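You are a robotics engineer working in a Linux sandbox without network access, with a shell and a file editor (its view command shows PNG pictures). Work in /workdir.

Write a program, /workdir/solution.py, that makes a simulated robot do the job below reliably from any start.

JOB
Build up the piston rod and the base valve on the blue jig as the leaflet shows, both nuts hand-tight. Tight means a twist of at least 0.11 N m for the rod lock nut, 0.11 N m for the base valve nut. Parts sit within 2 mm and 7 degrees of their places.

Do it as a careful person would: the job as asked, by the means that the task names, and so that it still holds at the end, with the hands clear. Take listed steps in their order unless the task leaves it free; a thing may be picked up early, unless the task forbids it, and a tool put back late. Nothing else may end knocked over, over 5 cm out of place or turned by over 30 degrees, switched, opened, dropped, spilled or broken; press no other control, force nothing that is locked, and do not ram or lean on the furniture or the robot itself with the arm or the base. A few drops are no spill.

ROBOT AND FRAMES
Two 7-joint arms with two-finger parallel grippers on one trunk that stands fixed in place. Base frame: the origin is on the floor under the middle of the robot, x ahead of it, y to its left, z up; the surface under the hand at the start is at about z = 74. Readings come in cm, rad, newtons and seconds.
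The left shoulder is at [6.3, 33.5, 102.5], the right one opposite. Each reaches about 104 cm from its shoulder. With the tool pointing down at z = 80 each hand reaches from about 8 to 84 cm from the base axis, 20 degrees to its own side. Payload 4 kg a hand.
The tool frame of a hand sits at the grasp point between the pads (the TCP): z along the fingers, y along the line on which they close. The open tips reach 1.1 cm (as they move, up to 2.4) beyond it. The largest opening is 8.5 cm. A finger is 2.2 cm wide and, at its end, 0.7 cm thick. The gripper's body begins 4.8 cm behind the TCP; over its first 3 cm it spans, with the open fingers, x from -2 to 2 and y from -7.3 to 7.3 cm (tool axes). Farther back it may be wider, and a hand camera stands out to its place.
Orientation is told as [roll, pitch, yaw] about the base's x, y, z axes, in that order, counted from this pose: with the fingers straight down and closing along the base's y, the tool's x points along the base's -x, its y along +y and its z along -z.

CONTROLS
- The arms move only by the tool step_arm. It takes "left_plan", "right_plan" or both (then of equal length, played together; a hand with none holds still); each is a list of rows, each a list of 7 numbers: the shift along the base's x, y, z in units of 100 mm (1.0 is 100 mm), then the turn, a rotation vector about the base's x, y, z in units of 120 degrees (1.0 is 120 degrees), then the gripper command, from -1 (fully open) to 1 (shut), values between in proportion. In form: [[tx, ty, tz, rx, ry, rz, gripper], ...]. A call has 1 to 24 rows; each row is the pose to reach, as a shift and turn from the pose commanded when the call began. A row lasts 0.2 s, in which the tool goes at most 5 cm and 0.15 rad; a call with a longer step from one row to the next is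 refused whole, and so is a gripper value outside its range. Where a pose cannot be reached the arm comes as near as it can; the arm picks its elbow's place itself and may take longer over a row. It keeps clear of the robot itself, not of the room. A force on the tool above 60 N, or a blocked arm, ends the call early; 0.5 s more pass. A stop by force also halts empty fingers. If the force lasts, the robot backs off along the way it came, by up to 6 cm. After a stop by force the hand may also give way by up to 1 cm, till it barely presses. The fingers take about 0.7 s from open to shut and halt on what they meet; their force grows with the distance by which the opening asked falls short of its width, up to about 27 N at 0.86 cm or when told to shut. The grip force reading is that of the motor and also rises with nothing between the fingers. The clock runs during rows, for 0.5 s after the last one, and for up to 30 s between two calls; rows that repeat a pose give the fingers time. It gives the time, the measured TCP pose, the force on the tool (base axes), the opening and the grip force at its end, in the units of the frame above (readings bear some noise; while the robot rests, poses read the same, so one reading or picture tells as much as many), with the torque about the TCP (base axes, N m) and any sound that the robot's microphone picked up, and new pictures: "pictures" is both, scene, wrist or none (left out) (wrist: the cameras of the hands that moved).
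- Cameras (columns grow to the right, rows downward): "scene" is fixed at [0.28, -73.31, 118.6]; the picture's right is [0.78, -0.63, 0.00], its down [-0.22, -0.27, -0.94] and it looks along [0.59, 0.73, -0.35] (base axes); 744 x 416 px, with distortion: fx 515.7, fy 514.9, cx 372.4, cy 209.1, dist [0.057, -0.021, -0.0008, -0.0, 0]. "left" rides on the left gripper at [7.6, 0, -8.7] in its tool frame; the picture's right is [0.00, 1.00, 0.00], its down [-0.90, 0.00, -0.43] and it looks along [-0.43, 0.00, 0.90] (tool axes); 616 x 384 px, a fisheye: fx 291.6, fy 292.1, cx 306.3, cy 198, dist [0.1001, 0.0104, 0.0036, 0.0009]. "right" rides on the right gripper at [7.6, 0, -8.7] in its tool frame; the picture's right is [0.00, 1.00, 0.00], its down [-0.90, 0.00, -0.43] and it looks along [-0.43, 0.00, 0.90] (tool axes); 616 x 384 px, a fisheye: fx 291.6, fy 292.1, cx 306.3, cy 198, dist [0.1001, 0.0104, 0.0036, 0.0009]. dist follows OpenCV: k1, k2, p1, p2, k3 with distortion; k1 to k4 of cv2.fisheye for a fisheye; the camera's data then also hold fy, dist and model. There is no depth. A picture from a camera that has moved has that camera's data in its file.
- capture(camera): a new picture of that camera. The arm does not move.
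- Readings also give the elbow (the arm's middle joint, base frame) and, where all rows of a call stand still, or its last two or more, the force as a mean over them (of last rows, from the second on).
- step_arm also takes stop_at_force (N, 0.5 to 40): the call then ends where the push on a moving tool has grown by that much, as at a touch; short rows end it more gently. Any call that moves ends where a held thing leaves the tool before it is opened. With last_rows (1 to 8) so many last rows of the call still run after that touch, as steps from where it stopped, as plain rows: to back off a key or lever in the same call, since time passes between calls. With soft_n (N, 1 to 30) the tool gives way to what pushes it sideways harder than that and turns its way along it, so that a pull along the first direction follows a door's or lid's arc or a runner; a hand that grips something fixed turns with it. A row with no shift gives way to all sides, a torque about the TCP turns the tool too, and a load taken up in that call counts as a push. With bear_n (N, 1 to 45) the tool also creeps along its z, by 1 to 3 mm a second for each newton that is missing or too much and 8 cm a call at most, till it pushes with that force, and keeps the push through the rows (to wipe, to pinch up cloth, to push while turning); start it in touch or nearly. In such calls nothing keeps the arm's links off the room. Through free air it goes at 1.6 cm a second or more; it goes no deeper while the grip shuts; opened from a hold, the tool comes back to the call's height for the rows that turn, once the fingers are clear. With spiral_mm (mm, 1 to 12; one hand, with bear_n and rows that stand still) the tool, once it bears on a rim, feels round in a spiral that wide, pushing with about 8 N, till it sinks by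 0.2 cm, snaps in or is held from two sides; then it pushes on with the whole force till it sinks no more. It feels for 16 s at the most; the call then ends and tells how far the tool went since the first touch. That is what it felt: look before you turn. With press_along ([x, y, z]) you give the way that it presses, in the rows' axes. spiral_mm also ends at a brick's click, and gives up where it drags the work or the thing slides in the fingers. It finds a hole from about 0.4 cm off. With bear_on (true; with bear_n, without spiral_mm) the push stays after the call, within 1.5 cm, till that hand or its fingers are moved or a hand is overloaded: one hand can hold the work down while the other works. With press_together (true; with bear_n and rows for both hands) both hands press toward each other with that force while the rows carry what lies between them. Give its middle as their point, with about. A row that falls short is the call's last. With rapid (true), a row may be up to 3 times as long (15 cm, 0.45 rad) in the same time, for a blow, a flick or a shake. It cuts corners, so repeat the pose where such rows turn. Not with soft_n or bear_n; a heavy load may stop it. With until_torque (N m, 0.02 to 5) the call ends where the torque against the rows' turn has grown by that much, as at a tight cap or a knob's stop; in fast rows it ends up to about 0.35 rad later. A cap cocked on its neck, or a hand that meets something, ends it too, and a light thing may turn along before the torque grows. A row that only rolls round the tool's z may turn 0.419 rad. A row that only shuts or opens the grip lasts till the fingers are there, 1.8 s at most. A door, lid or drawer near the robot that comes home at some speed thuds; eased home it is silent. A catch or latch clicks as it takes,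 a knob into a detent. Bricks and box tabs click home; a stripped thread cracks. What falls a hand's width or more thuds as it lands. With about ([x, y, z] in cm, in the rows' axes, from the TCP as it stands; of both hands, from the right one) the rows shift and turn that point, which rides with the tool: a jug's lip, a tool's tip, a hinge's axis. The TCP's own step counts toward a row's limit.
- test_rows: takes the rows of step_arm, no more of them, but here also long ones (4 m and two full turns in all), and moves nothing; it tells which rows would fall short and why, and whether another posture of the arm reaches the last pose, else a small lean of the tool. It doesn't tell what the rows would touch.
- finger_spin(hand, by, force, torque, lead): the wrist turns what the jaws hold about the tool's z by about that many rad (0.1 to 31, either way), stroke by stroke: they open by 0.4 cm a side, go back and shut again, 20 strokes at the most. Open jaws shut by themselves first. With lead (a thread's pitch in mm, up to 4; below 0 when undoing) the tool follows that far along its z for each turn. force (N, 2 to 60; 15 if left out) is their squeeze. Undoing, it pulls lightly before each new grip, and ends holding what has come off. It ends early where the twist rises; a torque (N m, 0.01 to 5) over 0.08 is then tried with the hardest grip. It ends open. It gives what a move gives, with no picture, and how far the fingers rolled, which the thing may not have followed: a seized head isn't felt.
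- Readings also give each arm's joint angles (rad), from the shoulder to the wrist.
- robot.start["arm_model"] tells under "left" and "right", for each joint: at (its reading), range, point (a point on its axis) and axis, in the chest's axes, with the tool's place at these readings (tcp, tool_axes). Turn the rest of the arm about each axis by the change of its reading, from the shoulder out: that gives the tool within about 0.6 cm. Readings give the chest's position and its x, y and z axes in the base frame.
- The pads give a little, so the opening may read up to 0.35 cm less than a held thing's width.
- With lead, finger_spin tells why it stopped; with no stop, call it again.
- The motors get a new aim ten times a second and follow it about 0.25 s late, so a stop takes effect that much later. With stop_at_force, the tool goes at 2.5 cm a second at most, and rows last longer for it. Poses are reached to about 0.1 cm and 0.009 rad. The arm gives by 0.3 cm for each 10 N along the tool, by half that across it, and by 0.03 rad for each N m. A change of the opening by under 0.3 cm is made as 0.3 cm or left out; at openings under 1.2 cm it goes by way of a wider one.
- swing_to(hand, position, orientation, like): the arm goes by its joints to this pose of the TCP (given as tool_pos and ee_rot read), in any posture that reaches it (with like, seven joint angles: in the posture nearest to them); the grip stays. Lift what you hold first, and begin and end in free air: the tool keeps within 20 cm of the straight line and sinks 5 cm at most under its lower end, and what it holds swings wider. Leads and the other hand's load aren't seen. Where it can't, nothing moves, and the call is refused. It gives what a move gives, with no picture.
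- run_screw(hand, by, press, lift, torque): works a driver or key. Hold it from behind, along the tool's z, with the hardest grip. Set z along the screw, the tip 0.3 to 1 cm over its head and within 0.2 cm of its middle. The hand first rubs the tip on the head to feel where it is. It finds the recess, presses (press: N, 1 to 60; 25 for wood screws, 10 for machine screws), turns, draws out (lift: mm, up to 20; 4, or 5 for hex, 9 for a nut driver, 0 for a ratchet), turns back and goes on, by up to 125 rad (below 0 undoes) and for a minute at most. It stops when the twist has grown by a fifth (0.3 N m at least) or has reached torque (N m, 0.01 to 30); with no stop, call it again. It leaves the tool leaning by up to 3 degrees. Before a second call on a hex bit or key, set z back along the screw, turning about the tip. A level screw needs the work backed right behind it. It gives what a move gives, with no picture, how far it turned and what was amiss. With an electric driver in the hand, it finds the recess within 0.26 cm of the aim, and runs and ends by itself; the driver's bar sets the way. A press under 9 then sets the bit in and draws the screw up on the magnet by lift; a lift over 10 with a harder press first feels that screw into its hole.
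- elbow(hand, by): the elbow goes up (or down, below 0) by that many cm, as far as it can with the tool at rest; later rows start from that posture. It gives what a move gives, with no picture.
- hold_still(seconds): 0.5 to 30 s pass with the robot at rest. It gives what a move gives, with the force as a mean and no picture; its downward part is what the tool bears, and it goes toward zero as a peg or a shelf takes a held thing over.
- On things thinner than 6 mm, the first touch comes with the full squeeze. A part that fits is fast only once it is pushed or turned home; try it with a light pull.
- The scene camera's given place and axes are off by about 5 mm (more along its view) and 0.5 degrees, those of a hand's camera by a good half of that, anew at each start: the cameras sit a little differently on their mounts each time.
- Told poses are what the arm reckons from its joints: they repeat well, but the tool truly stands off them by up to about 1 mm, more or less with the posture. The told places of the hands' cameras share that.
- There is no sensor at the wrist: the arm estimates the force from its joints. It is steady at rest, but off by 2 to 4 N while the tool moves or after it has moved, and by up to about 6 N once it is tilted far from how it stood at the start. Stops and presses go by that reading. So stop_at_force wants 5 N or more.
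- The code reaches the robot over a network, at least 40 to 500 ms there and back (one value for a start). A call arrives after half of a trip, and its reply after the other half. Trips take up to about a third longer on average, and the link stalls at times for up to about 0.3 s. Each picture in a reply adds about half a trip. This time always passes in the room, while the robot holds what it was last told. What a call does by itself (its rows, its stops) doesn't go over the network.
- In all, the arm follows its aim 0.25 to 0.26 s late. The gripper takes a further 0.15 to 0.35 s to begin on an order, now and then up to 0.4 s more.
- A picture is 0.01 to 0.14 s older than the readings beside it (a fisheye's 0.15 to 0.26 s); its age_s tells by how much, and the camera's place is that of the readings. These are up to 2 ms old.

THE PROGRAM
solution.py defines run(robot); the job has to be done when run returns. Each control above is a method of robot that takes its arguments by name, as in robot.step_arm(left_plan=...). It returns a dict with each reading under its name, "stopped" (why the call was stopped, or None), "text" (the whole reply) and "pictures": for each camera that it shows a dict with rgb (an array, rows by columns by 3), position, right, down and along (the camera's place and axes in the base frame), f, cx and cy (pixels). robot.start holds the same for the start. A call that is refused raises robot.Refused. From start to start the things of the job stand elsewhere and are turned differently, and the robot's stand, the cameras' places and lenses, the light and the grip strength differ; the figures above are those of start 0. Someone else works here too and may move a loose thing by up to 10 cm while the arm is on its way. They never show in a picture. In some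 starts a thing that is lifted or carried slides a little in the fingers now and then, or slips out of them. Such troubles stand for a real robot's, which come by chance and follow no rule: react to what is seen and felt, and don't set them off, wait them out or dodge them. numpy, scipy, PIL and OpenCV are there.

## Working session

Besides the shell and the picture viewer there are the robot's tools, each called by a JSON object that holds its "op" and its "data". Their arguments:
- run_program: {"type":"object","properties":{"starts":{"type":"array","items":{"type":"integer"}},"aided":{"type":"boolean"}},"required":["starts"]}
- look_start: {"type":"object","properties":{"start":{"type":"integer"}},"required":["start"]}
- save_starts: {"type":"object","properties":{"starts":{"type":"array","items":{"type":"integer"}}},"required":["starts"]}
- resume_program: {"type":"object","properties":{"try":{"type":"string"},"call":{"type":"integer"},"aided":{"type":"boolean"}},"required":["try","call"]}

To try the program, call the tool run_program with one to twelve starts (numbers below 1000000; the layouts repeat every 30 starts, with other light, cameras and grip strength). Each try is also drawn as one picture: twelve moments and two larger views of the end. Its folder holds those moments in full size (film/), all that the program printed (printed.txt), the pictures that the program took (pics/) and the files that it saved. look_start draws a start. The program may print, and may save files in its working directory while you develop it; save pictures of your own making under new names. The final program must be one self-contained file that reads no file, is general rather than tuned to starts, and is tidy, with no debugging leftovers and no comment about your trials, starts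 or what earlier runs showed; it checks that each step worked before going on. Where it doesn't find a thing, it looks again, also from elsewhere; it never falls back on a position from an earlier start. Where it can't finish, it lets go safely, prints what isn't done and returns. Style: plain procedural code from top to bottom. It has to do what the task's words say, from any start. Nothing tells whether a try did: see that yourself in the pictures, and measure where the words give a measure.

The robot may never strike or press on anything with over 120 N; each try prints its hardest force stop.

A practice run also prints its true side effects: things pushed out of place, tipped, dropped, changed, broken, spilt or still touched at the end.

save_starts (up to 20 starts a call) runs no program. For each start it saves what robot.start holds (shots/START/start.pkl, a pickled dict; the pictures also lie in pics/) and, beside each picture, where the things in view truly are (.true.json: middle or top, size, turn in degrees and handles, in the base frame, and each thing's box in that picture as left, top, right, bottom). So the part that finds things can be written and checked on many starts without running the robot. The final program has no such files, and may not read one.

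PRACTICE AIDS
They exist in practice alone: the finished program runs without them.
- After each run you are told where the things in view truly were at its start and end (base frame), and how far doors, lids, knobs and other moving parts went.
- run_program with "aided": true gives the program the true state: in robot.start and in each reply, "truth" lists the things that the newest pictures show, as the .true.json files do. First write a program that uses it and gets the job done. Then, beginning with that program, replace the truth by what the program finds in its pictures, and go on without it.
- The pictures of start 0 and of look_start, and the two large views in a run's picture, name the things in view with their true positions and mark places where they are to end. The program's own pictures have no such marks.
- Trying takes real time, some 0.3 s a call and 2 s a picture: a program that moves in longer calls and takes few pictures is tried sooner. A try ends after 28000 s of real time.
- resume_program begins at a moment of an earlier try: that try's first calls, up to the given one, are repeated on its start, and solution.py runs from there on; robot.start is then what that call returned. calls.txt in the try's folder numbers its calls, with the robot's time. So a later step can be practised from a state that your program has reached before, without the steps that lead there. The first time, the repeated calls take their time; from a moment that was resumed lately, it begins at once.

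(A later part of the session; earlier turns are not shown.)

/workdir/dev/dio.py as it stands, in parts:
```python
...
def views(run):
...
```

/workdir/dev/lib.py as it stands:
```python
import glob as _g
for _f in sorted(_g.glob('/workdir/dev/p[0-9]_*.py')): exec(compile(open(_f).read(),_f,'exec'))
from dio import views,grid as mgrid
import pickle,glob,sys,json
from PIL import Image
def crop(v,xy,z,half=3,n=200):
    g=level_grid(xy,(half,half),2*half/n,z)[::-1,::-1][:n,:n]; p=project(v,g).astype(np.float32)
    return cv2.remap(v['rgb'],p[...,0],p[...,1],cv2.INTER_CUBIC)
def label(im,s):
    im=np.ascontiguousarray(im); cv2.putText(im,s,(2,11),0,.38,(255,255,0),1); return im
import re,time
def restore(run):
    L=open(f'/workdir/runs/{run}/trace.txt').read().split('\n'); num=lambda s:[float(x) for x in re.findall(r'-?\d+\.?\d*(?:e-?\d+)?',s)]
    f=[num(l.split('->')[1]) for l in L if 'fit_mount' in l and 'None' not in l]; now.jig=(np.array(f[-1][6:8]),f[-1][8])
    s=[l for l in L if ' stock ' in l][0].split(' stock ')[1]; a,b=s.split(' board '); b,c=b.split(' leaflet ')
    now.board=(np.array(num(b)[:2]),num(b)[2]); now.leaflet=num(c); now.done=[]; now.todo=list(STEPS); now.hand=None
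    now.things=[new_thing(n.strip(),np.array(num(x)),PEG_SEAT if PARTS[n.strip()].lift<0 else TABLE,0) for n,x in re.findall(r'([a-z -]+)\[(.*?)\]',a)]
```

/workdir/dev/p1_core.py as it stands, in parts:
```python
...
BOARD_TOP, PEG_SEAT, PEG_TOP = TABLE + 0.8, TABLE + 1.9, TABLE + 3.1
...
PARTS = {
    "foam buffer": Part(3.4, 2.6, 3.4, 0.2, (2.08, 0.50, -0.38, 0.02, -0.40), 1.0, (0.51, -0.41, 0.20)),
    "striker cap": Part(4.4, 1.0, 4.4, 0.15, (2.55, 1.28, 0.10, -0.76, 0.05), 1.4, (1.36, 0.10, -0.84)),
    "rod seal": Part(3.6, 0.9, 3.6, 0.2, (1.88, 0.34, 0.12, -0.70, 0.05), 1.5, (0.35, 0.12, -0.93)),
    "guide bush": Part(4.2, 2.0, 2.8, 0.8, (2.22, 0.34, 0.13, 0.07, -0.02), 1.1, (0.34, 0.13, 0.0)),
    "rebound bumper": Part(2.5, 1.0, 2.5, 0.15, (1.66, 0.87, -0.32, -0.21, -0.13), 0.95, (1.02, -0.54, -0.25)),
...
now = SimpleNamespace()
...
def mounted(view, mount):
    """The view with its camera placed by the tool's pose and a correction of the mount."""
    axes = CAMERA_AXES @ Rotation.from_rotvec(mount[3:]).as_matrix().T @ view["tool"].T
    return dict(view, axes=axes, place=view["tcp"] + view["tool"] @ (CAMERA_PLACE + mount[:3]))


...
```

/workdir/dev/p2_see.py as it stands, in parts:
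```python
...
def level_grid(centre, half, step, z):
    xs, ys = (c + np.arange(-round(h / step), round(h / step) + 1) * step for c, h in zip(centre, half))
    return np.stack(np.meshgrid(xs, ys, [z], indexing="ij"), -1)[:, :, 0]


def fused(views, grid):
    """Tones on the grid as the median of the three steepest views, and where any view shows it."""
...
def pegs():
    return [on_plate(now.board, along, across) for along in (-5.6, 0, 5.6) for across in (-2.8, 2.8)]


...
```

```bash
cd /workdir/runs; grep -n -B8 -A8 "^ 299 " 034_start274/trace.txt | cut -c1-330 | head -40; echo; grep -h REFUSED 034_*/trace.txt | sed 's/.*REFUSED \([a-z_]*\) .\{200\}/\1/' | cut -c1-200 | sed 's/[0-9.]\+/N/g' | sort | uniq -c | sort -rn | head
```

```text
280- 290  669.4   >grasp (<banded piston [48.78 -1.22] right t38 10/40 post [60.07 17.5 ]>,[48.21 -1.32 82.03 10.   38.  ],[48.21 -1.32 76.68 10.   38.  ])
281- 294  678.3    holds (<banded piston [48.78 -1.22] right t38 10/40 post [60.07 17.5 ]>) -> True
282- 296  682.8    holds (<banded piston [48.78 -1.22] right t38 10/40 post [60.07 17.5 ]>) -> True
283- 296  682.8   grasp  -> True
284- 296  682.8  take  -> True
285- 296  682.8  >put_on (<banded piston [48.78 -1.22] right t38 10/40 post [60.07 17.5 ]>,(banded piston,rod,16.65))
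286- 296  682.8    way_between (right,[48.26 -1.42 81.99  9.97 37.82],[55.02 13.28 98.48 39.92 38.  ],3.20,1.60) -> ([55.02  7.28 81.99 39.92 38.  ],[55.02  7.28 98.48 39.92 38.  ],[55.02 13.28 98.48 39.92 38.  ])
287- 297  686.4    holds (<banded piston [48.78 -1.22] right t38 10/40 post [60.07 17.5 ]>) -> True
288: 299  687.7    REFUSED swing_to {'hand': 'right', 'position': [55.023646869909285, 13.27542806120588, 106.0], 'orientation': [2.220446049250313e-16, 0.6632251157578457, -2.4448378802377686], 'like': [0.7801539852013083, 0.4566620402 it found no way there; nothing moved
289- 300  687.7    REFUSED swing_to {'hand': 'right', 'position': [55.023646869909285, 13.27542806120588, 106.0], 'orientation': [2.220446049250313e-16, 0.6632251157578457, -2.4448378802377686], 'like': [0.7801539852013083, 0.4566620402 it found no way there; nothing moved
290- 301  687.7    REFUSED swing_to {'hand': 'right', 'position': [30.0, -52.0, 110.0], 'orientation': [0.0, 0.17453292519943298, 3.141592653589793], 'like': [-0.7955818892798365, -0.1086673982716253, 0.0, 1.8015063648013148, -0.1281332 it found no way there; nothing moved
291- 303  693.0    REFUSED swing_to {'hand': 'right', 'position': [55.023646869909285, 13.27542806120588, 106.0], 'orientation': [2.220446049250313e-16, 0.6632251157578457, -2.4448378802377686], 'like': [0.7801539852013083, 0.4566620402 it found no way there; nothing moved
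292- 305  700.6   carry (<banded piston [48.78 -1.22] right t38 10/40 post [60.07 17.5 ]>,[55.02 13.28 98.48 39.92 38.  ]) -> True
293- 305  700.6   elbow off [-11.9   19.   -11.73] joints [ 0.72  0.4   1.44  0.03  1.56 -1.35 -2.05]
294- 305  700.6   holds (<banded piston [48.78 -1.22] right t38 10/40 post [60.07 17.5 ]>) -> True
295- 306  701.8    part_centre (view,banded piston,[55.46 13.78],95.66,0.60) -> [55.48 13.74]
296- 306  701.8   offset_in_hand (<banded piston [48.78 -1.22] right t38 10/40 post [60.07 17.5 ]>) -> [ 0.02 -0.04]

    189 swing_to it found no way there; nothing moved
```

```bash
cd /workdir/runs; python - <<'E'
import glob,re,numpy as np
rows=[]
for d in sorted(glob.glob('034_*')):
    L=open(d+'/trace.txt').read().split('\n')
    for i,l in enumerate(L):
        m=re.search(r'elbow off \[(.*?)\] joints \[(.*?)\]',l)
        if m:
            e=np.array(m[1].split(),float); j=np.array(m[2].split(),float)
            k=max(x for x in range(i) if 'way_between' in L[x]); n=int(l.split()[0])-int(L[k].split()[0]); dt=float(l.split()[1])-float(L[k].split()[1])
            ref=any('REFUSED' in x for x in L[k:i])
            rows.append((d[-3:],n,dt,ref,e,j,re.search(r'<(.*?) \[',L[i-1])[1]))
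import collections
print(len(rows),collections.Counter((r[1],r[3]) for r in rows))
print('dt',np.percentile([r[2] for r in rows if r[1]<=2],[10,50,90]),np.percentile([r[2] for r in rows if r[1]>2],[10,50,90]))
np.set_printoptions(precision=1,suppress=True)
for r in sorted(rows,key=lambda r:r[4][2])[:10]: print(r)
for r in rows:
    if r[1]>2 and not r[3]: print(r)
E
```

```text
263 Counter({(1, False): 211, (9, True): 45, (4, False): 4, (8, True): 1, (10, True): 1, (2, False): 1})
dt [2.61 3.8  4.7 ] [13.3 16.1 19. ]
('283', 9, 18.600000000000136, True, array([-10.1,  28.8, -25.9]), array([ 0.9,  0.8,  1.7,  0. ,  1.1, -1.2, -1.7]), 'valve body')
('275', 9, 21.699999999999932, True, array([ -2.8,  31.9, -23.3]), array([ 0.9,  0.8,  1.9,  0. ,  1.5, -1.7, -2. ]), 'small disc')
('275', 9, 19.100000000000023, True, array([ -2.7,  31.9, -23.1]), array([ 0.9,  0.8,  1.9,  0. ,  1.5, -1.7, -1.9]), 'top-out spring')
('279', 9, 15.299999999999955, True, array([-18. ,  22.6, -22. ]), array([ 0.8,  0.6,  1.4,  0. ,  2.2, -0.1, -2.7]), 'valve bolt')
('299', 9, 20.5, True, array([ -5.7,  27. , -14.6]), array([-2.3, -1.2, -1.5, -0. ,  1.6, -1.4, -1.9]), 'spacer sleeve')
('298', 9, 17.09999999999991, True, array([-12. ,  19.9, -12.9]), array([ 0.7,  0.4,  1.5,  0. ,  1.6, -1.4, -2.1]), 'banded piston')
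('274', 9, 20.0, True, array([-12.1,  19.6, -12.6]), array([ 0.7,  0.4,  1.5,  0. ,  1.5, -1.4, -2. ]), 'small disc')
('298', 9, 16.300000000000068, True, array([-11.8,  19.2, -11.9]), array([ 0.7,  0.4,  1.4,  0. ,  1.6, -1.4, -2.1]), 'small disc')
('281', 9, 13.700000000000045, True, array([ 10.8, -20.4, -11.8]), array([-0.7,  0.4, -1.2, -0. , -2.7, -0.7,  3.1]), 'valve body')
('274', 9, 17.800000000000068, True, array([-11.9,  19. , -11.7]), array([ 0.7,  0.4,  1.4,  0. ,  1.6, -1.4, -2. ]), 'banded piston')
('275', 4, 13.099999999999909, False, array([-1.1, -1.1, -0.1]), array([-0. ,  0. , -0. , -0. , -3.1,  2. ,  3.1]), 'turn valve bolt right grip')
('277', 4, 12.299999999999955, False, array([ 4.7, -9.5, -1.9]), array([-0.3,  0.1, -0.5, -0. , -2.9,  0.7,  3.1]), 'base valve nut')
('278', 4, 11.200000000000045, False, array([-2. ,  1.4, -0.1]), array([ 0.1,  0. ,  0.2,  0. ,  3.2,  1. , -3.2]), 'base valve nut')
('281', 4, 11.0, False, array([  6. , -11.4,  -3. ]), array([-0.4,  0.1, -0.6, -0. , -1.5,  0.1,  1.7]), 'rod lock nut')
```

```bash
cd /workdir/runs; awk '$1>=665' 034_start275/trace.txt | grep -v "holds\|way_between\|elbow\|part_centre" | cut -c1-250 | head -120
```

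```text
 665 1376.2   face_share (view,valve bolt,[ 63.13 -47.94],74.00) -> 1.00
 665 1376.2   strangers_near (view,<valve bolt [ 63.13 -47.94] foot 74.0 lean 0 to 0>) -> False
 665 1376.2   corner_heading (view,(63.13,-47.94,74.70),0.92) -> -2.84
 666 1379.3  take  -> False
 666 1379.3  choose ((<valve bolt [ 63.13 -47.94] foot 74.0 lean 0 to 0>),(38,30,46,22),(valve bolt,nest,3.55)) -> <valve bolt [ 63.13 -47.94] right t38 -13/50 post None>
 666 1379.3  sight (right,(valve bolt,nest,3.55),49.96,38) -> [ 59.77 -12.67]
 666 1379.3  >take (<valve bolt [ 63.13 -47.94] right t38 -13/50 post [ 59.77 -12.67]>)
 669 1385.5   face_share (view,valve bolt,[ 63.11 -47.94],74.00) -> 1.00
 669 1385.5   strangers_near (view,<valve bolt [ 63.11 -47.94] foot 74.0 lean 0 to 0>) -> False
 669 1385.5   >grasp (<valve bolt [ 63.11 -47.94] right t38 -13/50 post [ 59.77 -12.67]>,[ 62.49 -47.8   82.11 -12.84  38.  ],[ 62.49 -47.8   77.61 -12.84  38.  ])
 675 1397.2   grasp  -> True
 675 1397.2  take  -> True
 675 1397.2  >put_on (<valve bolt [ 63.11 -47.94] right t38 -13/50 post [ 59.77 -12.67]>,(valve bolt,nest,3.55))
 676 1399.4    move! right want [ 55.49 -17.75  83.06  49.96  38.  ] at [ 57.37 -30.33  82.12  32.74  37.76] F [0.5, 0.4, -3.0] w 0.0 stopped in row 7 (right hand): the held thing left the tool; the commanded pose is now the measured one
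 676 1399.4   carry (<valve bolt [ 63.11 -47.94] right t38 -13/50 post [ 59.77 -12.67]>,[ 55.49 -17.75  83.06  49.96  38.  ]) -> False
 676 1399.4   >survey ()
 705 1456.9   survey  -> 
 705 1456.9   take_stock ((view,view,view,view,view,view,view,view)) -> True
 705 1456.9   stock valve body[ 45.87 -43.15] base valve nut[ 51.87 -20.81] cone spring[ 67.68 -16.99] valve bolt[ 61.26 -35.2 ]None large disc[ 62.98 -33.46] board ([ 60.2  -33.75],96) leaflet (77.75,-43.80,-0.30)
 705 1456.9  put_on  -> False
 705 1456.9  >inspect (<valve bolt [ 61.26 -35.2 ] foot 74.8 lean None to 0>)
 717 1485.9   fit_outline ((view,view,view,view,view),valve bolt,[ 61.26 -35.2 ]) -> ([ 60.97 -35.38],44.95,66.77)
 717 1485.9   truth large valve disc [63.0, -33.4, 76.3] yaw -82.0 tilt 21
 717 1485.9  inspect  -> None
 717 1485.9  choose_turn (<valve bolt [ 60.97 -35.38] foot 74.8 lean 66.77 to 45>) -> <turn valve bolt right grip [ 61.68 -34.68  77.98  44.95  -4.  ] -> t63 w1.9 pt [-0.85  0.    2.24] rest 0.45>
 718 1491.0  >grasp (<turn valve bolt right grip [ 61.68 -34.68  77.98  44.95  -4.  ] -> t63 w1.9 pt [-0.85  0.    2.24] rest 0.45>,[ 61.68 -34.68  82.98  44.95  -4.  ],[ 61.68 -34.68  77.98  44.95  -4.  ])
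 724 1503.7  grasp  -> True
 724 1503.7  >set_down (<turn valve bolt right grip [ 61.68 -34.68  77.98  44.95  -4.  ] -> t63 w1.9 pt [-0.85  0.    2.24] rest 0.45>)
 724 1503.7    choose ((<valve bolt [ 62. -52.] foot 74.0 lean 0.00 to 25>),(38,30,46,22),(valve bolt,nest,3.55)) -> <valve bolt [ 62. -52.] right t38 -20/50 post None>
 724 1503.7   choose_place (<turn valve bolt right grip [ 61.68 -34.68  77.98  44.95  -4.  ] -> t63 w1.9 pt [-0.85  0.    2.24] rest 0.45>) -> (<valve bolt [ 62. -52.] foot 74.0 lean 0.00 to 25>,([ 60.55 -52.68 106.    25.12  62.77],[ 60.55 -52.68  8
 726 1508.2    text step_arm ['heard: thud']
 726 1510.1    move! right want [ 60.56 -52.69 106.    24.75  62.68] at [ 60.59 -52.74 104.18  24.65  62.62] F [2.2, 0.0, -4.6] w 0.92 stopped in row 6 (right hand): the held thing left the tool; the commanded pose is now the measured one
 728 1516.8   carry (<turn valve bolt right grip [ 61.68 -34.68  77.98  44.95  -4.  ] -> t63 w1.9 pt [-0.85  0.    2.24] rest 0.45>,[ 60.55 -52.68  81.23  25.12  62.77]) -> True
 728 1516.8   >survey ()
 757 1575.1   survey  -> 
 757 1575.1   take_stock ((view,view,view,view,view,view,view,view)) -> True
 757 1575.1   stock valve body[ 45.87 -43.15] base valve nut[ 51.87 -20.81] cone spring[ 67.68 -16.99] valve bolt[ 59.49 -41.31]None large disc[ 62.98 -33.46] board ([ 60.2  -33.75],96) leaflet (77.75,-43.80,-0.30)
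 757 1575.1  set_down  -> None
 757 1575.1  >inspect (<valve bolt [ 59.49 -41.31] foot 74.8 lean None to 0>)
 769 1604.6   fit_outline ((view,view,view,view,view),valve bolt,[ 59.49 -41.31]) -> ([ 59.34 -41.4 ],-54.95,112.65)
 769 1604.6   truth 
 769 1604.6  inspect  -> None
 769 1604.6  choose_turn (<valve bolt [ 59.34 -41.4 ] foot 74.8 lean 112.65 to -55>) -> <turn valve bolt right grip [ 59.27 -41.29  77.74 -54.95   4.  ] -> t27 w1.9 pt [0.   0.   1.94] rest 1.05>
 770 1614.2  >grasp (<turn valve bolt right grip [ 59.27 -41.29  77.74 -54.95   4.  ] -> t27 w1.9 pt [0.   0.   1.94] rest 1.05>,[ 59.27 -41.29  82.74 -54.95   4.  ],[ 59.27 -41.29  77.74 -54.95   4.  ])
 776 1626.6  grasp  -> True
 776 1626.6  >set_down (<turn valve bolt right grip [ 59.27 -41.29  77.74 -54.95   4.  ] -> t27 w1.9 pt [0.   0.   1.94] rest 1.05>)
 776 1626.6    choose_turn (<valve bolt [ 58. -52.] foot 74.0 lean 90.00 to -55>,12) -> <turn valve bolt right grip [ 58.74 -53.06  76.96 -54.99 -12.  ] -> t68 w1.9 pt [-0.85  0.    2.24] rest 1.22>
 776 1626.6   choose_place (<turn valve bolt right grip [ 59.27 -41.29  77.74 -54.95   4.  ] -> t27 w1.9 pt [0.   0.   1.94] rest 1.05>) -> (<valve bolt [ 58. -52.] foot 74.0 lean 90.00 to -55>,([ 57.5  -51.29 106.   -54.99  26.65],[ 57.5  -51.29  81
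 777 1629.2   carry (<turn valve bolt right grip [ 59.27 -41.29  77.74 -54.95   4.  ] -> t27 w1.9 pt [0.   0.   1.94] rest 1.05>,[ 57.5  -51.29  81.78 -54.99  26.65]) -> True
 781 1640.2  set_down  -> None
 781 1640.2  >inspect (<valve bolt [ 58. -52.] foot 74.0 lean None to -55>)
 793 1664.7   fit_outline ((view,view,view,view,view),valve bolt,[ 58. -52.]) -> ([ 57.98 -51.94],-53.60,99.30)
 793 1664.7   truth 
 793 1664.7  inspect  -> None
 793 1664.7  choose_turn (<valve bolt [ 57.98 -51.94] foot 74.0 lean 99.30 to -54>) -> <turn valve bolt right grip [ 57.74 -51.62  76.89 -53.6   12.  ] -> t21 w1.9 pt [0.   0.   1.94] rest 1.05>
 794 1669.7  >grasp (<turn valve bolt right grip [ 57.74 -51.62  76.89 -53.6   12.  ] -> t21 w1.9 pt [0.   0.   1.94] rest 1.05>,[ 57.74 -51.62  81.89 -53.6   12.  ],[ 57.74 -51.62  76.89 -53.6   12.  ])
 800 1682.3  grasp  -> True
 800 1682.3  >set_down (<turn valve bolt right grip [ 57.74 -51.62  76.89 -53.6   12.  ] -> t21 w1.9 pt [0.   0.   1.94] rest 1.05>)
 800 1682.3    choose_turn (<valve bolt [ 58. -52.] foot 74.0 lean 90.00 to -54>,12) -> None
 800 1682.3    choose_turn (<valve bolt [ 58. -52.] foot 74.0 lean 90.00 to -34>,12) -> None
 800 1682.3    choose_turn (<valve bolt [ 58. -52.] foot 74.0 lean 90.00 to -14>,12) -> None
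 800 1682.3    choose_turn (<valve bolt [ 58. -52.] foot 74.0 lean 90.00 to -74>,12) -> <turn valve bolt right grip [ 58.36 -53.24  76.96 -73.7  -12.  ] -> t68 w1.9 pt [-0.85  0.    2.24] rest 1.22>
 800 1682.3   choose_place (<turn valve bolt right grip [ 57.74 -51.62  76.89 -53.6   12.  ] -> t21 w1.9 pt [0.   0.   1.94] rest 1.05>) -> (<valve bolt [ 58. -52.] foot 74.0 lean 90.00 to -74>,([ 57.8  -51.32 106.   -73.7   21.3 ],[ 57.8  -51.32  81
 801 1684.7   carry (<turn valve bolt right grip [ 57.74 -51.62  76.89 -53.6   12.  ] -> t21 w1.9 pt [0.   0.   1.94] rest 1.05>,[ 57.8  -51.32  81.85 -73.7   21.3 ]) -> True
 805 1696.3  set_down  -> None
 805 1696.3  >inspect (<valve bolt [ 58. -52.] foot 74.0 lean None to -74>)
 817 1719.5   fit_outline ((view,view,view,view,view),valve bolt,[ 58. -52.]) -> ([ 58.01 -52.11],-74.66,99.27)
 817 1719.5   truth 
 817 1719.5  inspect  -> None
 817 1719.5  choose_turn (<valve bolt [ 58.01 -52.11] foot 74.0 lean 99.27 to -75>) -> <turn valve bolt right grip [ 58.04 -52.24  76.93 -74.66  -4.  ] -> t5 w1.9 pt [0.   0.   1.94] rest 1.05>
 818 1724.3  >grasp (<turn valve bolt right grip [ 58.04 -52.24  76.93 -74.66  -4.  ] -> t5 w1.9 pt [0.   0.   1.94] rest 1.05>,[ 58.04 -52.24  81.93 -74.66  -4.  ],[ 58.04 -52.24  76.93 -74.66  -4.  ])
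 824 1737.8  grasp  -> True
 824 1737.8  >set_down (<turn valve bolt right grip [ 58.04 -52.24  76.93 -74.66  -4.  ] -> t5 w1.9 pt [0.   0.   1.94] rest 1.05>)
 824 1737.8    choose_turn (<valve bolt [ 58. -52.] foot 74.0 lean 90.00 to -75>,12) -> <turn valve bolt right grip [ 58.34 -53.25  76.96 -74.79 -12.  ] -> t68 w1.9 pt [-0.85  0.    2.24] rest 1.22>
 824 1737.8   choose_place (<turn valve bolt right grip [ 58.04 -52.24  76.93 -74.66  -4.  ] -> t5 w1.9 pt [0.   0.   1.94] rest 1.05>) -> (<valve bolt [ 58. -52.] foot 74.0 lean 90.00 to -75>,([ 57.95 -51.83 106.   -74.79   5.27],[ 57.95 -51.83  81.
 825 1739.8   carry (<turn valve bolt right grip [ 58.04 -52.24  76.93 -74.66  -4.  ] -> t5 w1.9 pt [0.   0.   1.94] rest 1.05>,[ 57.95 -51.83  81.98 -74.79   5.27]) -> True
 829 1751.2  set_down  -> None
 829 1751.2  >inspect (<valve bolt [ 58. -52.] foot 74.0 lean None to -75>)
 841 1773.3   fit_outline ((view,view,view,view,view),valve bolt,[ 58. -52.]) -> ([ 57.9  -52.07],-73.20,99.15)
 841 1773.3   truth 
 841 1773.3  inspect  -> None
 841 1773.3  choose_turn (<valve bolt [ 57.9  -52.07] foot 74.0 lean 99.15 to -73>) -> <turn valve bolt right grip [ 57.94 -52.2   76.93 -73.2   -4.  ] -> t5 w1.9 pt [0.   0.   1.94] rest 1.05>
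 842 1778.1  >grasp (<turn valve bolt right grip [ 57.94 -52.2   76.93 -73.2   -4.  ] -> t5 w1.9 pt [0.   0.   1.94] rest 1.05>,[ 57.94 -52.2   81.93 -73.2   -4.  ],[ 57.94 -52.2   76.93 -73.2   -4.  ])
 848 1791.0  grasp  -> True
 848 1791.0  >set_down (<turn valve bolt right grip [ 57.94 -52.2   76.93 -73.2   -4.  ] -> t5 w1.9 pt [0.   0.   1.94] rest 1.05>)
 848 1791.0    choose_turn (<valve bolt [ 58. -52.] foot 74.0 lean 90.00 to -73>,12) -> <turn valve bolt right grip [ 58.38 -53.24  76.96 -73.07 -12.  ] -> t68 w1.9 pt [-0.85  0.    2.24] rest 1.22>
 848 1791.0   choose_place (<turn valve bolt right grip [ 57.94 -52.2   76.93 -73.2   -4.  ] -> t5 w1.9 pt [0.   0.   1.94] rest 1.05>) -> (<valve bolt [ 58. -52.] foot 74.0 lean 90.00 to -73>,([ 57.95 -51.83 106.   -73.07   5.15],[ 57.95 -51.83  81.
 849 1792.9   carry (<turn valve bolt right grip [ 57.94 -52.2   76.93 -73.2   -4.  ] -> t5 w1.9 pt [0.   0.   1.94] rest 1.05>,[ 57.95 -51.83  81.98 -73.07   5.15]) -> True
 853 1804.4  set_down  -> None
 853 1804.4  >inspect (<valve bolt [ 58. -52.] foot 74.0 lean None to -73>)
 865 1826.7   fit_outline ((view,view,view,view,view),valve bolt,[ 58. -52.]) -> ([ 57.99 -52.12],-75.14,99.19)
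 865 1826.7   truth 
 865 1826.7  inspect  -> None
 865 1826.7  choose_turn (<valve bolt [ 57.99 -52.12] foot 74.0 lean 99.19 to -75>) -> <turn valve bolt right grip [ 58.03 -52.25  76.93 -75.14  -4.  ] -> t5 w1.9 pt [0.   0.   1.94] rest 1.05>
 866 1831.5  >grasp (<turn valve bolt right grip [ 58.03 -52.25  76.93 -75.14  -4.  ] -> t5 w1.9 pt [0.   0.   1.94] rest 1.05>,[ 58.03 -52.25  81.93 -75.14  -4.  ],[ 58.03 -52.25  76.93 -75.14  -4.  ])
 872 1844.2   move! right want [ 58.03 -52.25  81.93 -75.14  -4.  ] at [ 58.06 -52.23  81.98 -75.1   -4.13] F [0.1, -1.1, -0.3] w 0.85 stopped in row 2 (right hand): the held thing left the tool; the commanded pose is now the measured one
 872 1844.2  grasp  -> False
 872 1844.2  >inspect (<valve bolt [ 57.99 -52.12] foot 74.0 lean None to -75>)
 885 1871.4   fit_outline ((view,view,view,view,view),valve bolt,[ 57.99 -52.12]) -> ([ 59.86 -51.57],-77.66,99.00)
 885 1871.4   truth 
 885 1871.4  inspect  -> None
 885 1871.4  choose_turn (<valve bolt [ 59.86 -51.57] foot 74.0 lean 99.00 to -78>) -> <turn valve bolt right grip [ 59.89 -51.7   76.92 -77.66  -4.  ] -> t5 w1.9 pt [0.   0.   1.94] rest 1.05>
 886 1877.1  >grasp (<turn valve bolt right grip [ 59.89 -51.7   76.92 -77.66  -4.  ] -> t5 w1.9 pt [0.   0.   1.94] rest 1.05>,[ 59.89 -51.7   81.92 -77.66  -4.  ],[ 59.89 -51.7   76.92 -77.66  -4.  ])
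 892 1889.8  grasp  -> True
 892 1889.8  >set_down (<turn valve bolt right grip [ 59.89 -51.7   76.92 -77.66  -4.  ] -> t5 w1.9 pt [0.   0.   1.94] rest 1.05>)
 892 1889.8    choose_turn (<valve bolt [ 58. -52.] foot 74.0 lean 90.00 to -77>,12) -> <turn valve bolt right grip [ 58.28 -53.27  76.96 -77.38 -12.  ] -> t68 w1.9 pt [-0.85  0.    2.24] rest 1.22>
 892 1889.8   choose_place (<turn valve bolt right grip [ 59.89 -51.7   76.92 -77.66  -4.  ] -> t5 w1.9 pt [0.   0.   1.94] rest 1.05>) -> (<valve bolt [ 58. -52.] foot 74.0 lean 90.00 to -77>,([ 57.96 -51.84 106.   -77.38   5.  ],[ 57.96 -51.84  81.
 893 1891.8   carry (<turn valve bolt right grip [ 59.89 -51.7   76.92 -77.66  -4.  ] -> t5 w1.9 pt [0.   0.   1.94] rest 1.05>,[ 57.96 -51.84  81.98 -77.38   5.  ]) -> True
 897 1903.4  set_down  -> None
 897 1903.4  >inspect (<valve bolt [ 58. -52.] foot 74.0 lean None to -77>)
 909 1925.8   fit_outline ((view,view,view,view,view),valve bolt,[ 58. -52.]) -> ([ 57.98 -52.22],-80.38,99.18)
 909 1925.8   truth 
 909 1925.8  inspect  -> None
 909 1925.8  choose_turn (<valve bolt [ 57.98 -52.22] foot 74.0 lean 99.18 to -80>) -> <turn valve bolt right grip [ 58.01 -52.35  76.93 -80.38  -4.  ] -> t5 w1.9 pt [0.   0.   1.94] rest 1.05>
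 910 1930.4  >grasp (<turn valve bolt right grip [ 58.01 -52.35  76.93 -80.38  -4.  ] -> t5 w1.9 pt [0.   0.   1.94] rest 1.05>,[ 58.01 -52.35  81.93 -80.38  -4.  ],[ 58.01 -52.35  76.93 -80.38  -4.  ])
 916 1943.1  grasp  -> True
 916 1943.1  >set_down (<turn valve bolt right grip [ 58.01 -52.35  76.93 -80.38  -4.  ] -> t5 w1.9 pt [0.   0.   1.94] rest 1.05>)
 916 1943.1    choose_turn (<valve bolt [ 58. -52.] foot 74.0 lean 90.00 to -80>,12) -> <turn valve bolt right grip [ 58.2  -53.17  76.9  -80.3  -20.  ] -> t60 w1.9 pt [-0.45  0.    2.24] rest 0.76>
 916 1943.1   choose_place (<turn valve bolt right grip [ 58.01 -52.35  76.93 -80.38  -4.  ] -> t5 w1.9 pt [0.   0.   1.94] rest 1.05>) -> (<valve bolt [ 58. -52.] foot 74.0 lean 90.00 to -80>,([ 57.97 -51.83 106.   -80.3    5.18],[ 57.97 -51.83  81.
 917 1945.0   carry (<turn valve bolt right grip [ 58.01 -52.35  76.93 -80.38  -4.  ] -> t5 w1.9 pt [0.   0.   1.94] rest 1.05>,[ 57.97 -51.83  81.98 -80.3    5.18]) -> True
```

```bash
cd /workdir/runs; grep " stock " 034_start279/trace.txt | cut -c1-900; grep -n "fit_outline\|truth\|move!" 034_start279/trace.txt | cut -c1-260; for d in 034_* 032_* 033_*; do echo -n "$d "; grep -m1 " stock " $d/trace.txt | sed 's/board.*//' | tr -cd '[' | wc -c; done | tr '\n' ' '
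```

```text
  52  122.6 stock base valve nut[ 42.57 -22.76] rod lock nut[49.13 10.83] foam buffer[54.31 14.86] spring collar[55.32  0.91] banded piston[ 56.69 -23.9 ] top-out spring[57.59  7.3 ] valve bolt[61.13 13.64] valve body[ 61.74 -40.53] rebound bumper[71.53 17.45] striker cap[72.21  4.43] cone spring[ 74.49 -42.72] spacer sleeve[76.35 -9.35] rod seal[77.22 24.3 ] guide bush[86.57 31.07] large disc[ 68.85 -30.6 ] stop plate[ 63.46 -29.06] small disc[ 65.01 -23.68] large disc[ 71.94 -19.84] small disc[ 66.55 -18.3 ] board ([ 67.7  -24.45],74) leaflet (82.40,-36.90,5.55)
 637 1399.7   stock base valve nut[ 42.57 -22.76] valve bolt[59.22 -8.61]None valve body[ 61.74 -40.53] cone spring[ 74.49 -42.72] large disc[68.06 -2.28]None board ([ 67.7  -24.15],74) leaflet (82.40,-36.90,5.55)
 754 1663.2   stock base valve nut[ 42.57 -22.76] valve body[ 59.92 -20.65]None cone spring[ 74.49 -42.72] large disc[68.06 -2.28]None board ([ 67.7  -24.45],74) leaflet (82.40,-36.90,5.55)
485: 649 1427.0   fit_outline ((view,view,view,view,view),valve bolt,[59.22 -8.61]) -> ([59.16 -8.62],-160.15,0.31)
486: 649 1427.0   truth 
533: 702 1541.7    move! right want [ 61.24 -40.36  82.   -20.    38.  ] at [ 61.19 -40.33  82.08 -19.7   37.99] F [0.2, -0.9, -0.2] w 2.61 stopped in row 3 (right hand): the held thing left the tool; the commanded pose is now the measured one
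538: 715 1573.3   fit_outline ((view,view,view,view,view),valve body,[ 61.76 -40.55]) -> ([ 61.6 -40.9],8.36,179.98)
539: 715 1573.3   truth valve body [61.5, -40.9, 74.5] yaw 164.0 tilt 0
554: 725 1598.0    move! right want [58.96 -9.77 85.6  19.88 38.  ] at [ 59.05 -16.34  82.    19.3   37.99] F [-0.6, -0.9, 2.8] w 2.64 stopped in row 9 (right hand): the held thing left the tool; the commanded pose is now the measured one
565: 766 1694.3   fit_outline ((view,view,view,view,view),valve body,[ 59.92 -20.65]) -> ([ 59.97 -20.61],9.41,179.99)
566: 766 1694.3   truth valve body [59.9, -20.6, 74.5] yaw 173.0 tilt 0
599: 804 1789.0   fit_outline ((view,view,view,view),large disc,[68.06 -2.28]) -> ([63.96 -0.04],90.19,85.36)
600: 804 1789.0   truth 
034_start274 20 034_start275 20 034_start276 20 034_start277 20 034_start278 20 034_start279 19 034_start280 20 034_start281 20 034_start282 20 034_start283 20 034_start298 20 034_start299 20 032_start265 20 032_start266 20 032_start267 20 033_start268 20 033_start269 20 033_start270 20 033_start271 20 033_start272 20 033_start273 20 
```

```bash
cd /workdir/dev; cat x8.py; cat dio.py; cat e40.py
```

```text
def run(robot):
    try: exp(_Robot(robot))
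    except Exception: print(_tb.format_exc()[-900:])
    finally:
        _pk.dump(_LOG,open('views.pkl','wb')); open('trace.txt','w').write('\n'.join(_TR)+'\n')
_TN={'small disc':'small valve disc','large disc':'large valve disc'}
def exp(robot):
    now.robot, now.hand, now.aim = robot, None, {}
    for hand in SIDE: note(hand, robot.start)
    now.grip, now.mount = {hand: -1.0 for hand in SIDE}, {hand: np.zeros(6) for hand in SIDE}
    now.todo, now.things, now.not_there, now.sighted, now.jig_for = list(STEPS), [], [], {}, {}
    now.done, now.leaflet, now.board, now.first_map = [], None, None, None
    get_bearings()
    rng=np.random.default_rng(int(abs(robot.start['left_tool_pos'][0]*100+robot.start['pictures']['scene']['rgb'][::7,::7].sum())))
    names=list(PARTS); weights=np.array([3 if n in ONE_WAY else 2 if 'disc' in n else 1 for n in names],float)
    for name in rng.choice(names,_COUNT,replace=False,p=weights/weights.sum()):
        name=str(name); step=next(s for s in STEPS if s[0]==name); now.todo=[step]+[s for s in STEPS if s is not step]; now.surveyed_for=step
        got=False
        for _ in range(4):
            things=[t for t in now.things if t.name==name and t.lean==0]
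            plan=things and choose(things,(0,7) if name=='cone spring' else (38,30,46,22,54))
            if not plan: break
            if take(plan): got=True; break
        if not got: print(name,'NOT TAKEN'); continue
        h=plan.hand; blocks=blocks_for(h); kind=rng.choice(['bench','board','jig'],p=[.3,.6,.1] if PARTS[name].lift<0 else [.7,.1,.2]); pose=None
        for k in range(400):
            xy=rng.uniform((40,-45),(80,45)) if kind=='bench' or k>200 else on_plate(now.board,*rng.uniform((-8,-5),(8,5))) if kind=='board' else on_plate(now.jig,*rng.uniform((-11,-7),(11,7)))
            z=TABLE+rng.choice([5.5,7,12,20],p=[.4,.3,.2,.1]); p=pose_for(xy,z,rng.uniform(-100,100),rng.uniform(-44,60),plan.width)
            if np.isfinite(way_cost(h,[entry_over(h,p),p],[plan.width+2],blocks)) and all(np.linalg.norm(t.xy-xy)>3 for t in now.things if t.foot==TABLE): pose=p; break
        travel(h,entry_over(h,pose)); move(h,pose); held=holds(plan); jaws(h,plan.width+2); rise(h)
        _t(f'DROP {name} {kind} {pose} held {held}'); n0=len(_LOG); c0=now.reply['clock']
        count=sum(s[0]==name for s in STEPS); take_stock(survey()); turns=0; shifts=[0,-4]; res='LOOP'
        for _ in range(12):
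            things=[t for t in now.things if t.name==name]; odd=[t for t in things if t.lean!=0]
            if len(things)==count and not odd: res='ok'; break
            if not odd:
                if not shifts: res='LOST'; break
                take_stock(survey(shifts.pop(0)))
            elif odd[0].lean is None: inspect(odd[0])
            else:
                turns+=1
                if not turn_over(odd[0]): res='NOTURN'; break
        tr=[[t for t in (v['truth'] or []) if t['name']==_TN.get(name,name) and t['centre'][2]!=76.0] for v in _LOG[n0:]]; tr=[t[0] for t in tr if t]
        f=lambda t:f"{t['centre']} t{t.get('tilt')}"
        line=f"{name} {kind} z{z-74:.0f}: {f(tr[0]) if tr else '?'} -> {res} turns {turns} {f(tr[-1]) if tr and turns else ''}"; _t('RESULT '+line); _OUT.append(line)
        for t in now.things:
            if t.lean is None and t.name!=name: inspect(t)
    print(sum(' ok ' in l for l in _OUT),'of',len(_OUT))
_OUT=[]; _COUNT=7
import pickle,glob,numpy as np,cv2
from PIL import Image
from p1_core import tones
np.set_printoptions(precision=2,suppress=True,linewidth=220)
def views(run):
    run=run if '/' in run else '/workdir/runs/'+run
    L=pickle.load(open(run+'/views.pkl','rb')); P={}
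    for f in glob.glob(run+'/pics/*.png'):
        if 'scene' in f: continue
        a=np.array(Image.open(f).convert('RGB')); P[int(a.astype(np.int64).sum())]=(a,f)
    out=[]
    for v in L:
        if v['sum'] in P: v['rgb'],v['file']=P[v['sum']]; v['tone']=tones(v['rgb']); out.append(v)
    return out
def grid(ims,cols,out):
    h=max(i.shape[0] for i in ims); w=max(i.shape[1] for i in ims)
    W=np.zeros((h*((len(ims)+cols-1)//cols),w*cols,3),np.uint8)
    for k,i in enumerate(ims):
        if i.ndim==2: i=np.dstack([i]*3)
        W[k//cols*h:k//cols*h+i.shape[0],k%cols*w:k%cols*w+i.shape[1]]=np.clip(i,0,255)
    Image.fromarray(W).save(out)
from lib import *
from multiprocessing import Pool
def f(d):
    V=views(d); S=[v for v in V if v['tag']=='survey']; S=[S[i:i+12] for i in range(0,len(S),12)]; restore(d.split('/')[-1]); old={t.name:t.xy for t in now.things}; ol=now.leaflet; ob=now.board
    now.mount=V[-1].get('mount') or {h:np.zeros(6) for h in SIDE}; now.things=[]; now.not_there=[]; now.first_map=now.leaflet=now.board=None
    take_stock(S[0]); out=f'{d[-3:]} n{len(now.things)} leaf {np.abs(np.subtract(ol,now.leaflet)).max():.1f} board {np.abs(ob[0]-now.board[0]).max():.1f} moved '+str([t.name for t in now.things if 'disc' not in t.name and np.linalg.norm(t.xy-old[t.name])>1])
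    if '033' in d:
      for k,s in enumerate(S[1:],1):
        if k%3: continue
        tone,seen,grid=bench_map(s); bench=bare_bench(tone,seen); sp=[xy for xy,_ in small_things(tone,seen,bench,grid)]
        out+=f'\n   {k} '+' '.join(f'({x[0]:.0f},{x[1]:.0f}){"J" if ground(x)==JIG_TOP else "B" if ground(x)==BOARD_TOP else ""}' for x,_ in new_patches(tone,seen,bench,grid) if min(np.linalg.norm(x-y) for y in sp)>1.8)
      if d[-3:] in('272',): tone,seen,grid=bench_map(S[9]); Image.fromarray(np.clip(np.hstack([(np.exp(np.dstack([tone[...,2]+tone[...,0]-.4,tone[...,2],tone[...,2]+tone[...,1]-.1]))*140*seen[...,None])[::-1,::-1]]),0,255).astype(np.uint8)).save('/tmp/a.png')
    return out
with Pool(2) as p:
    for o in p.map(f,sorted(glob.glob('/workdir/runs/033_*')+glob.glob('/workdir/runs/032_*'))): print(o)
```

```bash
cd /workdir/dev; cat > e41.py <<'E'
from lib import *
from multiprocessing import Pool
def f(d):
    V=views(d); S=[v for v in V if v['tag']=='survey'][:12]; restore(d.split('/')[-1]); now.mount=V[-1]['mount']
    vs=[mounted(v,now.mount[v['hand']]) for v in S]; out=[]; 
    for peg in pegs():
        around = level_grid(peg, (1, 1), 0.1, PEG_SEAT + 0.2)
        rim = fused(vs, around)[0][np.abs(np.linalg.norm(around[..., :2] - peg, axis=-1) - 0.7) < 0.15]
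        l=np.r_[np.nan, np.median(rim, axis=0), np.nan]
        c={n:np.nansum(((l - PARTS[n].spot) / [0.13, 0.07, 0.07, 0.17, 0.1]) ** 2) for n in ('stop plate','small disc','large disc')}
        n=min(c,key=c.get); out.append(f'{n[:2]}{c[n]:.0f}'+(str(l[1:4]) if c[n]>8 else ''))
    g=level_grid(now.board[0],(11,11),.1,PEG_SEAT+.2); t=fused(vs,g)[0]
    im=np.clip(np.exp(np.dstack([t[...,2]+t[...,0]-.4,t[...,2],t[...,2]+t[...,1]-.1]))*130,0,255).astype(np.uint8)
    for peg in pegs():
        i,j=((peg-g[0,0,:2])/.1).round().astype(int); im[i,j]=(255,0,0)
    return d[-3:]+' '+' '.join(out),label(im[::-1,::-1],d[-3:])
with Pool(2) as p:
    R=p.map(f,sorted(glob.glob('/workdir/runs/034_*')))
for o,_ in R: print(o)
mgrid([r[1] for r in R],4,'/tmp/a.png')
E
python e41.py
```

```text
274 la1 st0 la1 sm1 la1 sm0
275 la0 st0 la0 sm7 la0 sm3
276 la1 st0 la5 sm3 st18[0.13 0.29 0.16] sm4
277 la0 st0 la1 sm4 la0 sm5
278 la0 st0 la1 sm2 la7 sm9[ 0.5  -0.29  0.3 ]
279 la11[0.07 0.37 0.05] st3 st10[0.19 0.18 0.26] sm2 la0 sm2
280 la1 st4 la7 sm10[ 0.49 -0.25  0.33] la1 sm4
281 la2 st4 la3 sm1 la0 sm1
282 la3 st1 la0 sm5 la0 sm7
283 la1 st0 la0 sm0 la1 sm0
298 la0 st1 la0 sm1 la0 sm1
299 la3 st2 la11[0.08 0.39 0.1 ] sm3 la1 sm3
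```

View /tmp/a.png

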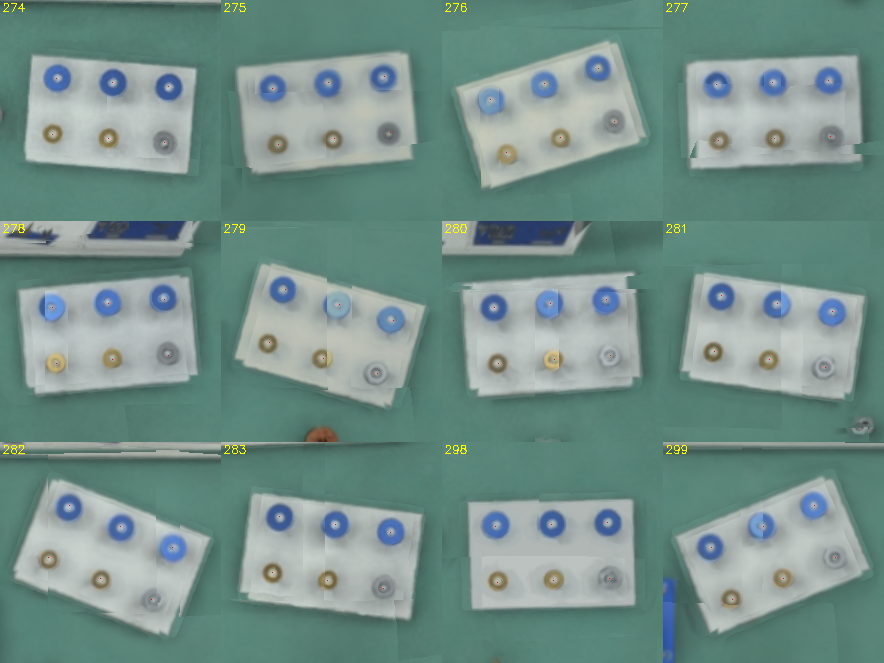

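```bash
cd /workdir/runs; f(){ echo "== $1"; awk -v a=$2 -v b=$3 '$1>=a && $1<=b' 034_start$1/trace.txt | grep -v "way_between\|elbow\|REFUSED\|strangers\|choose (" | sed 's/post \[[^]]*\]//' | cut -c1-200; }; f 275 126 152; f 275 480 503; f 299 136 175 | head -50
```

```text
== 275
 133  282.9   carry (<rod seal [54.5  6.8] left t38 -60/-30 >,[ 54.14   0.97  98.5  -30.04  38.  ]) -> True
 133  282.9   holds (<rod seal [54.5  6.8] left t38 -60/-30 >) -> True
 134  283.9    part_centre (view,rod seal,[54.64  0.69],95.80,0.60) -> [54.73  0.71]
 134  283.9   offset_in_hand (<rod seal [54.5  6.8] left t38 -60/-30 >) -> [0.09 0.02]
 135  285.8   >thread_on (<rod seal [54.5  6.8] left t38 -60/-30 >,(rod seal,rod,7.80))
 138  291.4    ease_past (<rod seal [54.5  6.8] left t38 -60/-30 >,94.50,82.30,False) -> True
 141  298.5    ease_past (<rod seal [54.5  6.8] left t38 -60/-30 >,89.60,82.30,False) -> True
 142  300.4    lower! left want [ 59.25  -2.05  85.   -30.04  38.  ] at [ 59.29  -2.11  90.03 -30.04  37.87] F [4.1, -2.5, -3.1] w 3.54 g 27.3 stopped in row 6 (left hand): the force on the tool chang
 143  301.9    lower! left want [ 59.25  -2.05  85.   -30.04  38.  ] at [ 59.29  -2.12  89.55 -30.01  38.1 ] F [5.9, -2.2, -3.6] w 3.54 g 27.1 stopped in row 4 (left hand): the force on the tool chang
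 144  305.0   thread_on  -> False
 144  305.0   holds (<rod seal [54.5  6.8] left t38 -60/-30 >) -> True
 147  312.6   >set_down (<rod seal [54.5  6.8] left t38 -60/-30 >)
 147  312.6    choose_place (<rod seal [54.5  6.8] left t38 -60/-30 >) -> (<rod seal [46. -8.] foot 74.0 lean 0.00 to -30>,([ 45.52  -7.72 106.   -30.11  38.  ],[ 45.52  -7.72  81.7  -30.11  38.  ],[ 
 148  316.6    carry (<rod seal [54.5  6.8] left t38 -60/-30 >,[ 45.52  -7.72  81.7  -30.11  38.  ]) -> True
 148  316.6    holds (<rod seal [54.5  6.8] left t38 -60/-30 >) -> True
 152  328.3   set_down  -> None
 152  328.3  put_on  -> False
 152  328.3  sight (left,(rod seal,rod,7.80),-30.04,38) -> [59.82 -2.31]
 152  328.3  >take (<rod seal [46. -8.] left t38 -50/-30 >)
== 275
 481 1047.1   part_centre (view,rod lock nut,[40.68 13.58],74.00,0.84) -> [40.5  13.29]
 481 1047.1   face_share (view,rod lock nut,[40.5  13.29],74.00) -> 1.00
 481 1047.1   corner_heading (view,(40.50,13.29,74.70),0.92) -> -19.42
 482 1049.4  take  -> False
 482 1049.4  sight (right,(rod lock nut,rod,19.70),29.96,0) -> [59.71 -2.59]
 482 1049.4  >take (<rod lock nut [40.5  13.29] right t0 41/30 >)
 485 1054.3   part_centre (view,rod lock nut,[40.5  13.29],74.00,0.84) -> [40.46 13.32]
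 485 1054.3   face_share (view,rod lock nut,[40.46 13.32],74.00) -> 1.00
 485 1054.3   >grasp (<rod lock nut [40.46 13.32] right t0 41/30 >,[40.46 13.32 81.94 40.58  0.  ],[40.46 13.32 76.64 40.58  0.  ])
 489 1063.2    holds (<rod lock nut [40.46 13.32] right t0 41/30 >) -> True
 491 1066.7    holds (<rod lock nut [40.46 13.32] right t0 41/30 >) -> True
 491 1066.7   grasp  -> True
 491 1066.7  take  -> True
 491 1066.7  >put_on (<rod lock nut [40.46 13.32] right t0 41/30 >,(rod lock nut,rod,19.70))
 492 1070.5   carry (<rod lock nut [40.46 13.32] right t0 41/30 >,[54.51 -5.59 98.44 29.96  0.  ]) -> True
 492 1070.5   holds (<rod lock nut [40.46 13.32] right t0 41/30 >) -> True
 493 1071.4    part_centre (view,rod lock nut,[54.51 -5.58],95.76,0.60) -> [54.27 -5.7 ]
 493 1071.4   offset_in_hand (<rod lock nut [40.46 13.32] right t0 41/30 >) -> [-0.01  0.01]
 494 1073.5   >screw_on (<rod lock nut [40.46 13.32] right t0 41/30 >,(rod lock nut,rod,19.70))
 496 1079.0   screw_on  -> False
 496 1079.0   holds (<rod lock nut [40.46 13.32] right t0 41/30 >) -> True
 498 1081.6   >set_down (<rod lock nut [40.46 13.32] right t0 41/30 >)
 498 1081.6    choose_place (<rod lock nut [40.46 13.32] right t0 41/30 >) -> (<rod lock nut [46. -4.] foot 74.0 lean 0.00 to 30>,([ 46.    -4.   106.    30.11   0.  ],[46.   -4.   81.64 30.11  0.  ],
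 499 1085.1    carry (<rod lock nut [40.46 13.32] right t0 41/30 >,[46.   -4.   81.64 30.11  0.  ]) -> True
 499 1085.1    holds (<rod lock nut [40.46 13.32] right t0 41/30 >) -> True
 503 1096.3   set_down  -> None
 503 1096.3  put_on  -> False
 503 1096.3  sight (right,(rod lock nut,rod,19.70),29.96,0) -> [59.71 -2.59]
 503 1096.3  >take (<rod lock nut [46. -4.] right t0 40/30 >)
== 299
 137  288.5   carry (<rod seal [56.66 14.38] left t38 0/-30 >,[ 54.4    0.77  98.5  -30.    38.  ]) -> True
 137  288.5   holds (<rod seal [56.66 14.38] left t38 0/-30 >) -> True
 138  289.4    part_centre (view,rod seal,[54.89  0.49],95.79,0.60) -> [54.94  0.47]
 138  289.4   offset_in_hand (<rod seal [56.66 14.38] left t38 0/-30 >) -> [ 0.05 -0.02]
 139  291.2   >thread_on (<rod seal [56.66 14.38] left t38 0/-30 >,(rod seal,rod,7.80))
 142  297.2    ease_past (<rod seal [56.66 14.38] left t38 0/-30 >,94.50,82.30,False) -> True
 145  303.1     lower! left want [ 59.55  -2.21  91.6  -30.    38.  ] at [ 59.48  -2.28  92.72 -30.27  38.56] F [0.6, 0.2, 1.1] w 2.76 g 9.9 stopped in row 8 (left hand): the force on the tool changed
 147  306.8     lower! left want [ 59.63  -2.26  91.6  -30.    38.  ] at [ 59.58  -2.37  92.67 -30.38  38.45] F [0.0, -1.6, 1.0] w 2.76 g 5.3 stopped in row 9 (left hand): the force on the tool change
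 149  310.2     lower! left want [ 59.47  -2.17  91.6  -30.    38.  ] at [ 59.42  -2.23  92.76 -30.23  38.1 ] F [0.9, -2.5, 0.0] w 2.76 g 5.3 stopped in row 8 (left hand): the force on the tool change
 151  313.4     lower! left want [ 59.6   -2.13  91.6  -30.    38.  ] at [ 59.49  -2.26  92.75 -29.91  37.99] F [0.0, -0.9, -0.2] w 2.76 g 4.8 stopped in row 7 (left hand): the force on the tool chang
 153  316.9     lower! left want [ 59.51  -2.29  91.6  -30.    38.  ] at [ 59.47  -2.29  92.72 -30.02  38.39] F [0.5, 0.1, 0.7] w 2.76 g 4.8 stopped in row 9 (left hand): the force on the tool changed
 155  320.3     lower! left want [ 59.7   -2.17  91.6  -30.    38.  ] at [ 59.61  -2.35  92.72 -30.06  38.5 ] F [1.0, 0.8, 0.1] w 2.76 g 5.5 stopped in row 8 (left hand): the force on the tool changed
 157  323.3     lower! left want [ 59.4   -2.25  91.6  -30.    38.  ] at [ 59.35  -2.27  92.68 -30.22  38.22] F [0.6, 0.4, 0.4] w 2.76 g 6.3 stopped in row 6 (left hand): the force on the tool changed
 159  326.4     lower! left want [ 59.51  -2.06  91.6  -30.    38.  ] at [ 59.37  -2.23  92.68 -30.61  38.51] F [0.1, 0.1, 0.1] w 2.76 g 5.2 stopped in row 6 (left hand): the force on the tool changed
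 161  329.8     lower! left want [ 59.59  -2.37  91.6  -30.    38.  ] at [ 59.57  -2.42  92.68 -30.18  37.87] F [-0.9, 1.2, 1.5] w 2.76 g 5.6 stopped in row 8 (left hand): the force on the tool change
 163  333.2     lower! left want [ 59.69  -2.29  91.6  -30.    38.  ] at [ 59.66  -2.41  92.68 -30.03  38.39] F [-1.7, -0.2, 0.3] w 2.76 g 5.4 stopped in row 8 (left hand): the force on the tool chang
 165  336.7     lower! left want [ 59.41  -2.13  91.6  -30.    38.  ] at [ 59.46  -2.23  92.75 -29.99  38.16] F [-1.0, 1.2, -0.1] w 2.76 g 5.6 stopped in row 9 (left hand): the force on the tool chang
 167  339.9     lower! left want [ 59.63  -2.07  91.6  -30.    38.  ] at [ 59.53  -2.26  92.72 -30.35  38.1 ] F [-1.2, 1.1, 0.5] w 2.76 g 5.2 stopped in row 7 (left hand): the force on the tool change
 169  343.0     lower! left want [ 59.47  -2.35  91.6  -30.    38.  ] at [ 59.46  -2.38  92.63 -30.01  38.27] F [-0.5, 1.3, 0.2] w 2.76 g 5.9 stopped in row 7 (left hand): the force on the tool change
 169  343.0    ease_past (<rod seal [56.66 14.38] left t38 0/-30 >,89.60,82.30,False) -> False
 169  343.0   thread_on  -> False
 169  343.0   holds (<rod seal [56.66 14.38] left t38 0/-30 >) -> False
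 172  347.5   face_share (view,rod seal,[60.08 -2.51],81.80) -> 0.81
 173  349.2  put_on  -> True
 173  349.2 fit  -> True
 173  349.2 >fit ((guide bush,rod,8.70))
 173  349.2  sight (right,(guide bush,rod,8.70),30.00,38) -> [59.95 -2.56]
 173  349.2  >take (<guide bush [70.98 -5.78] right t38 70/30 >)
```

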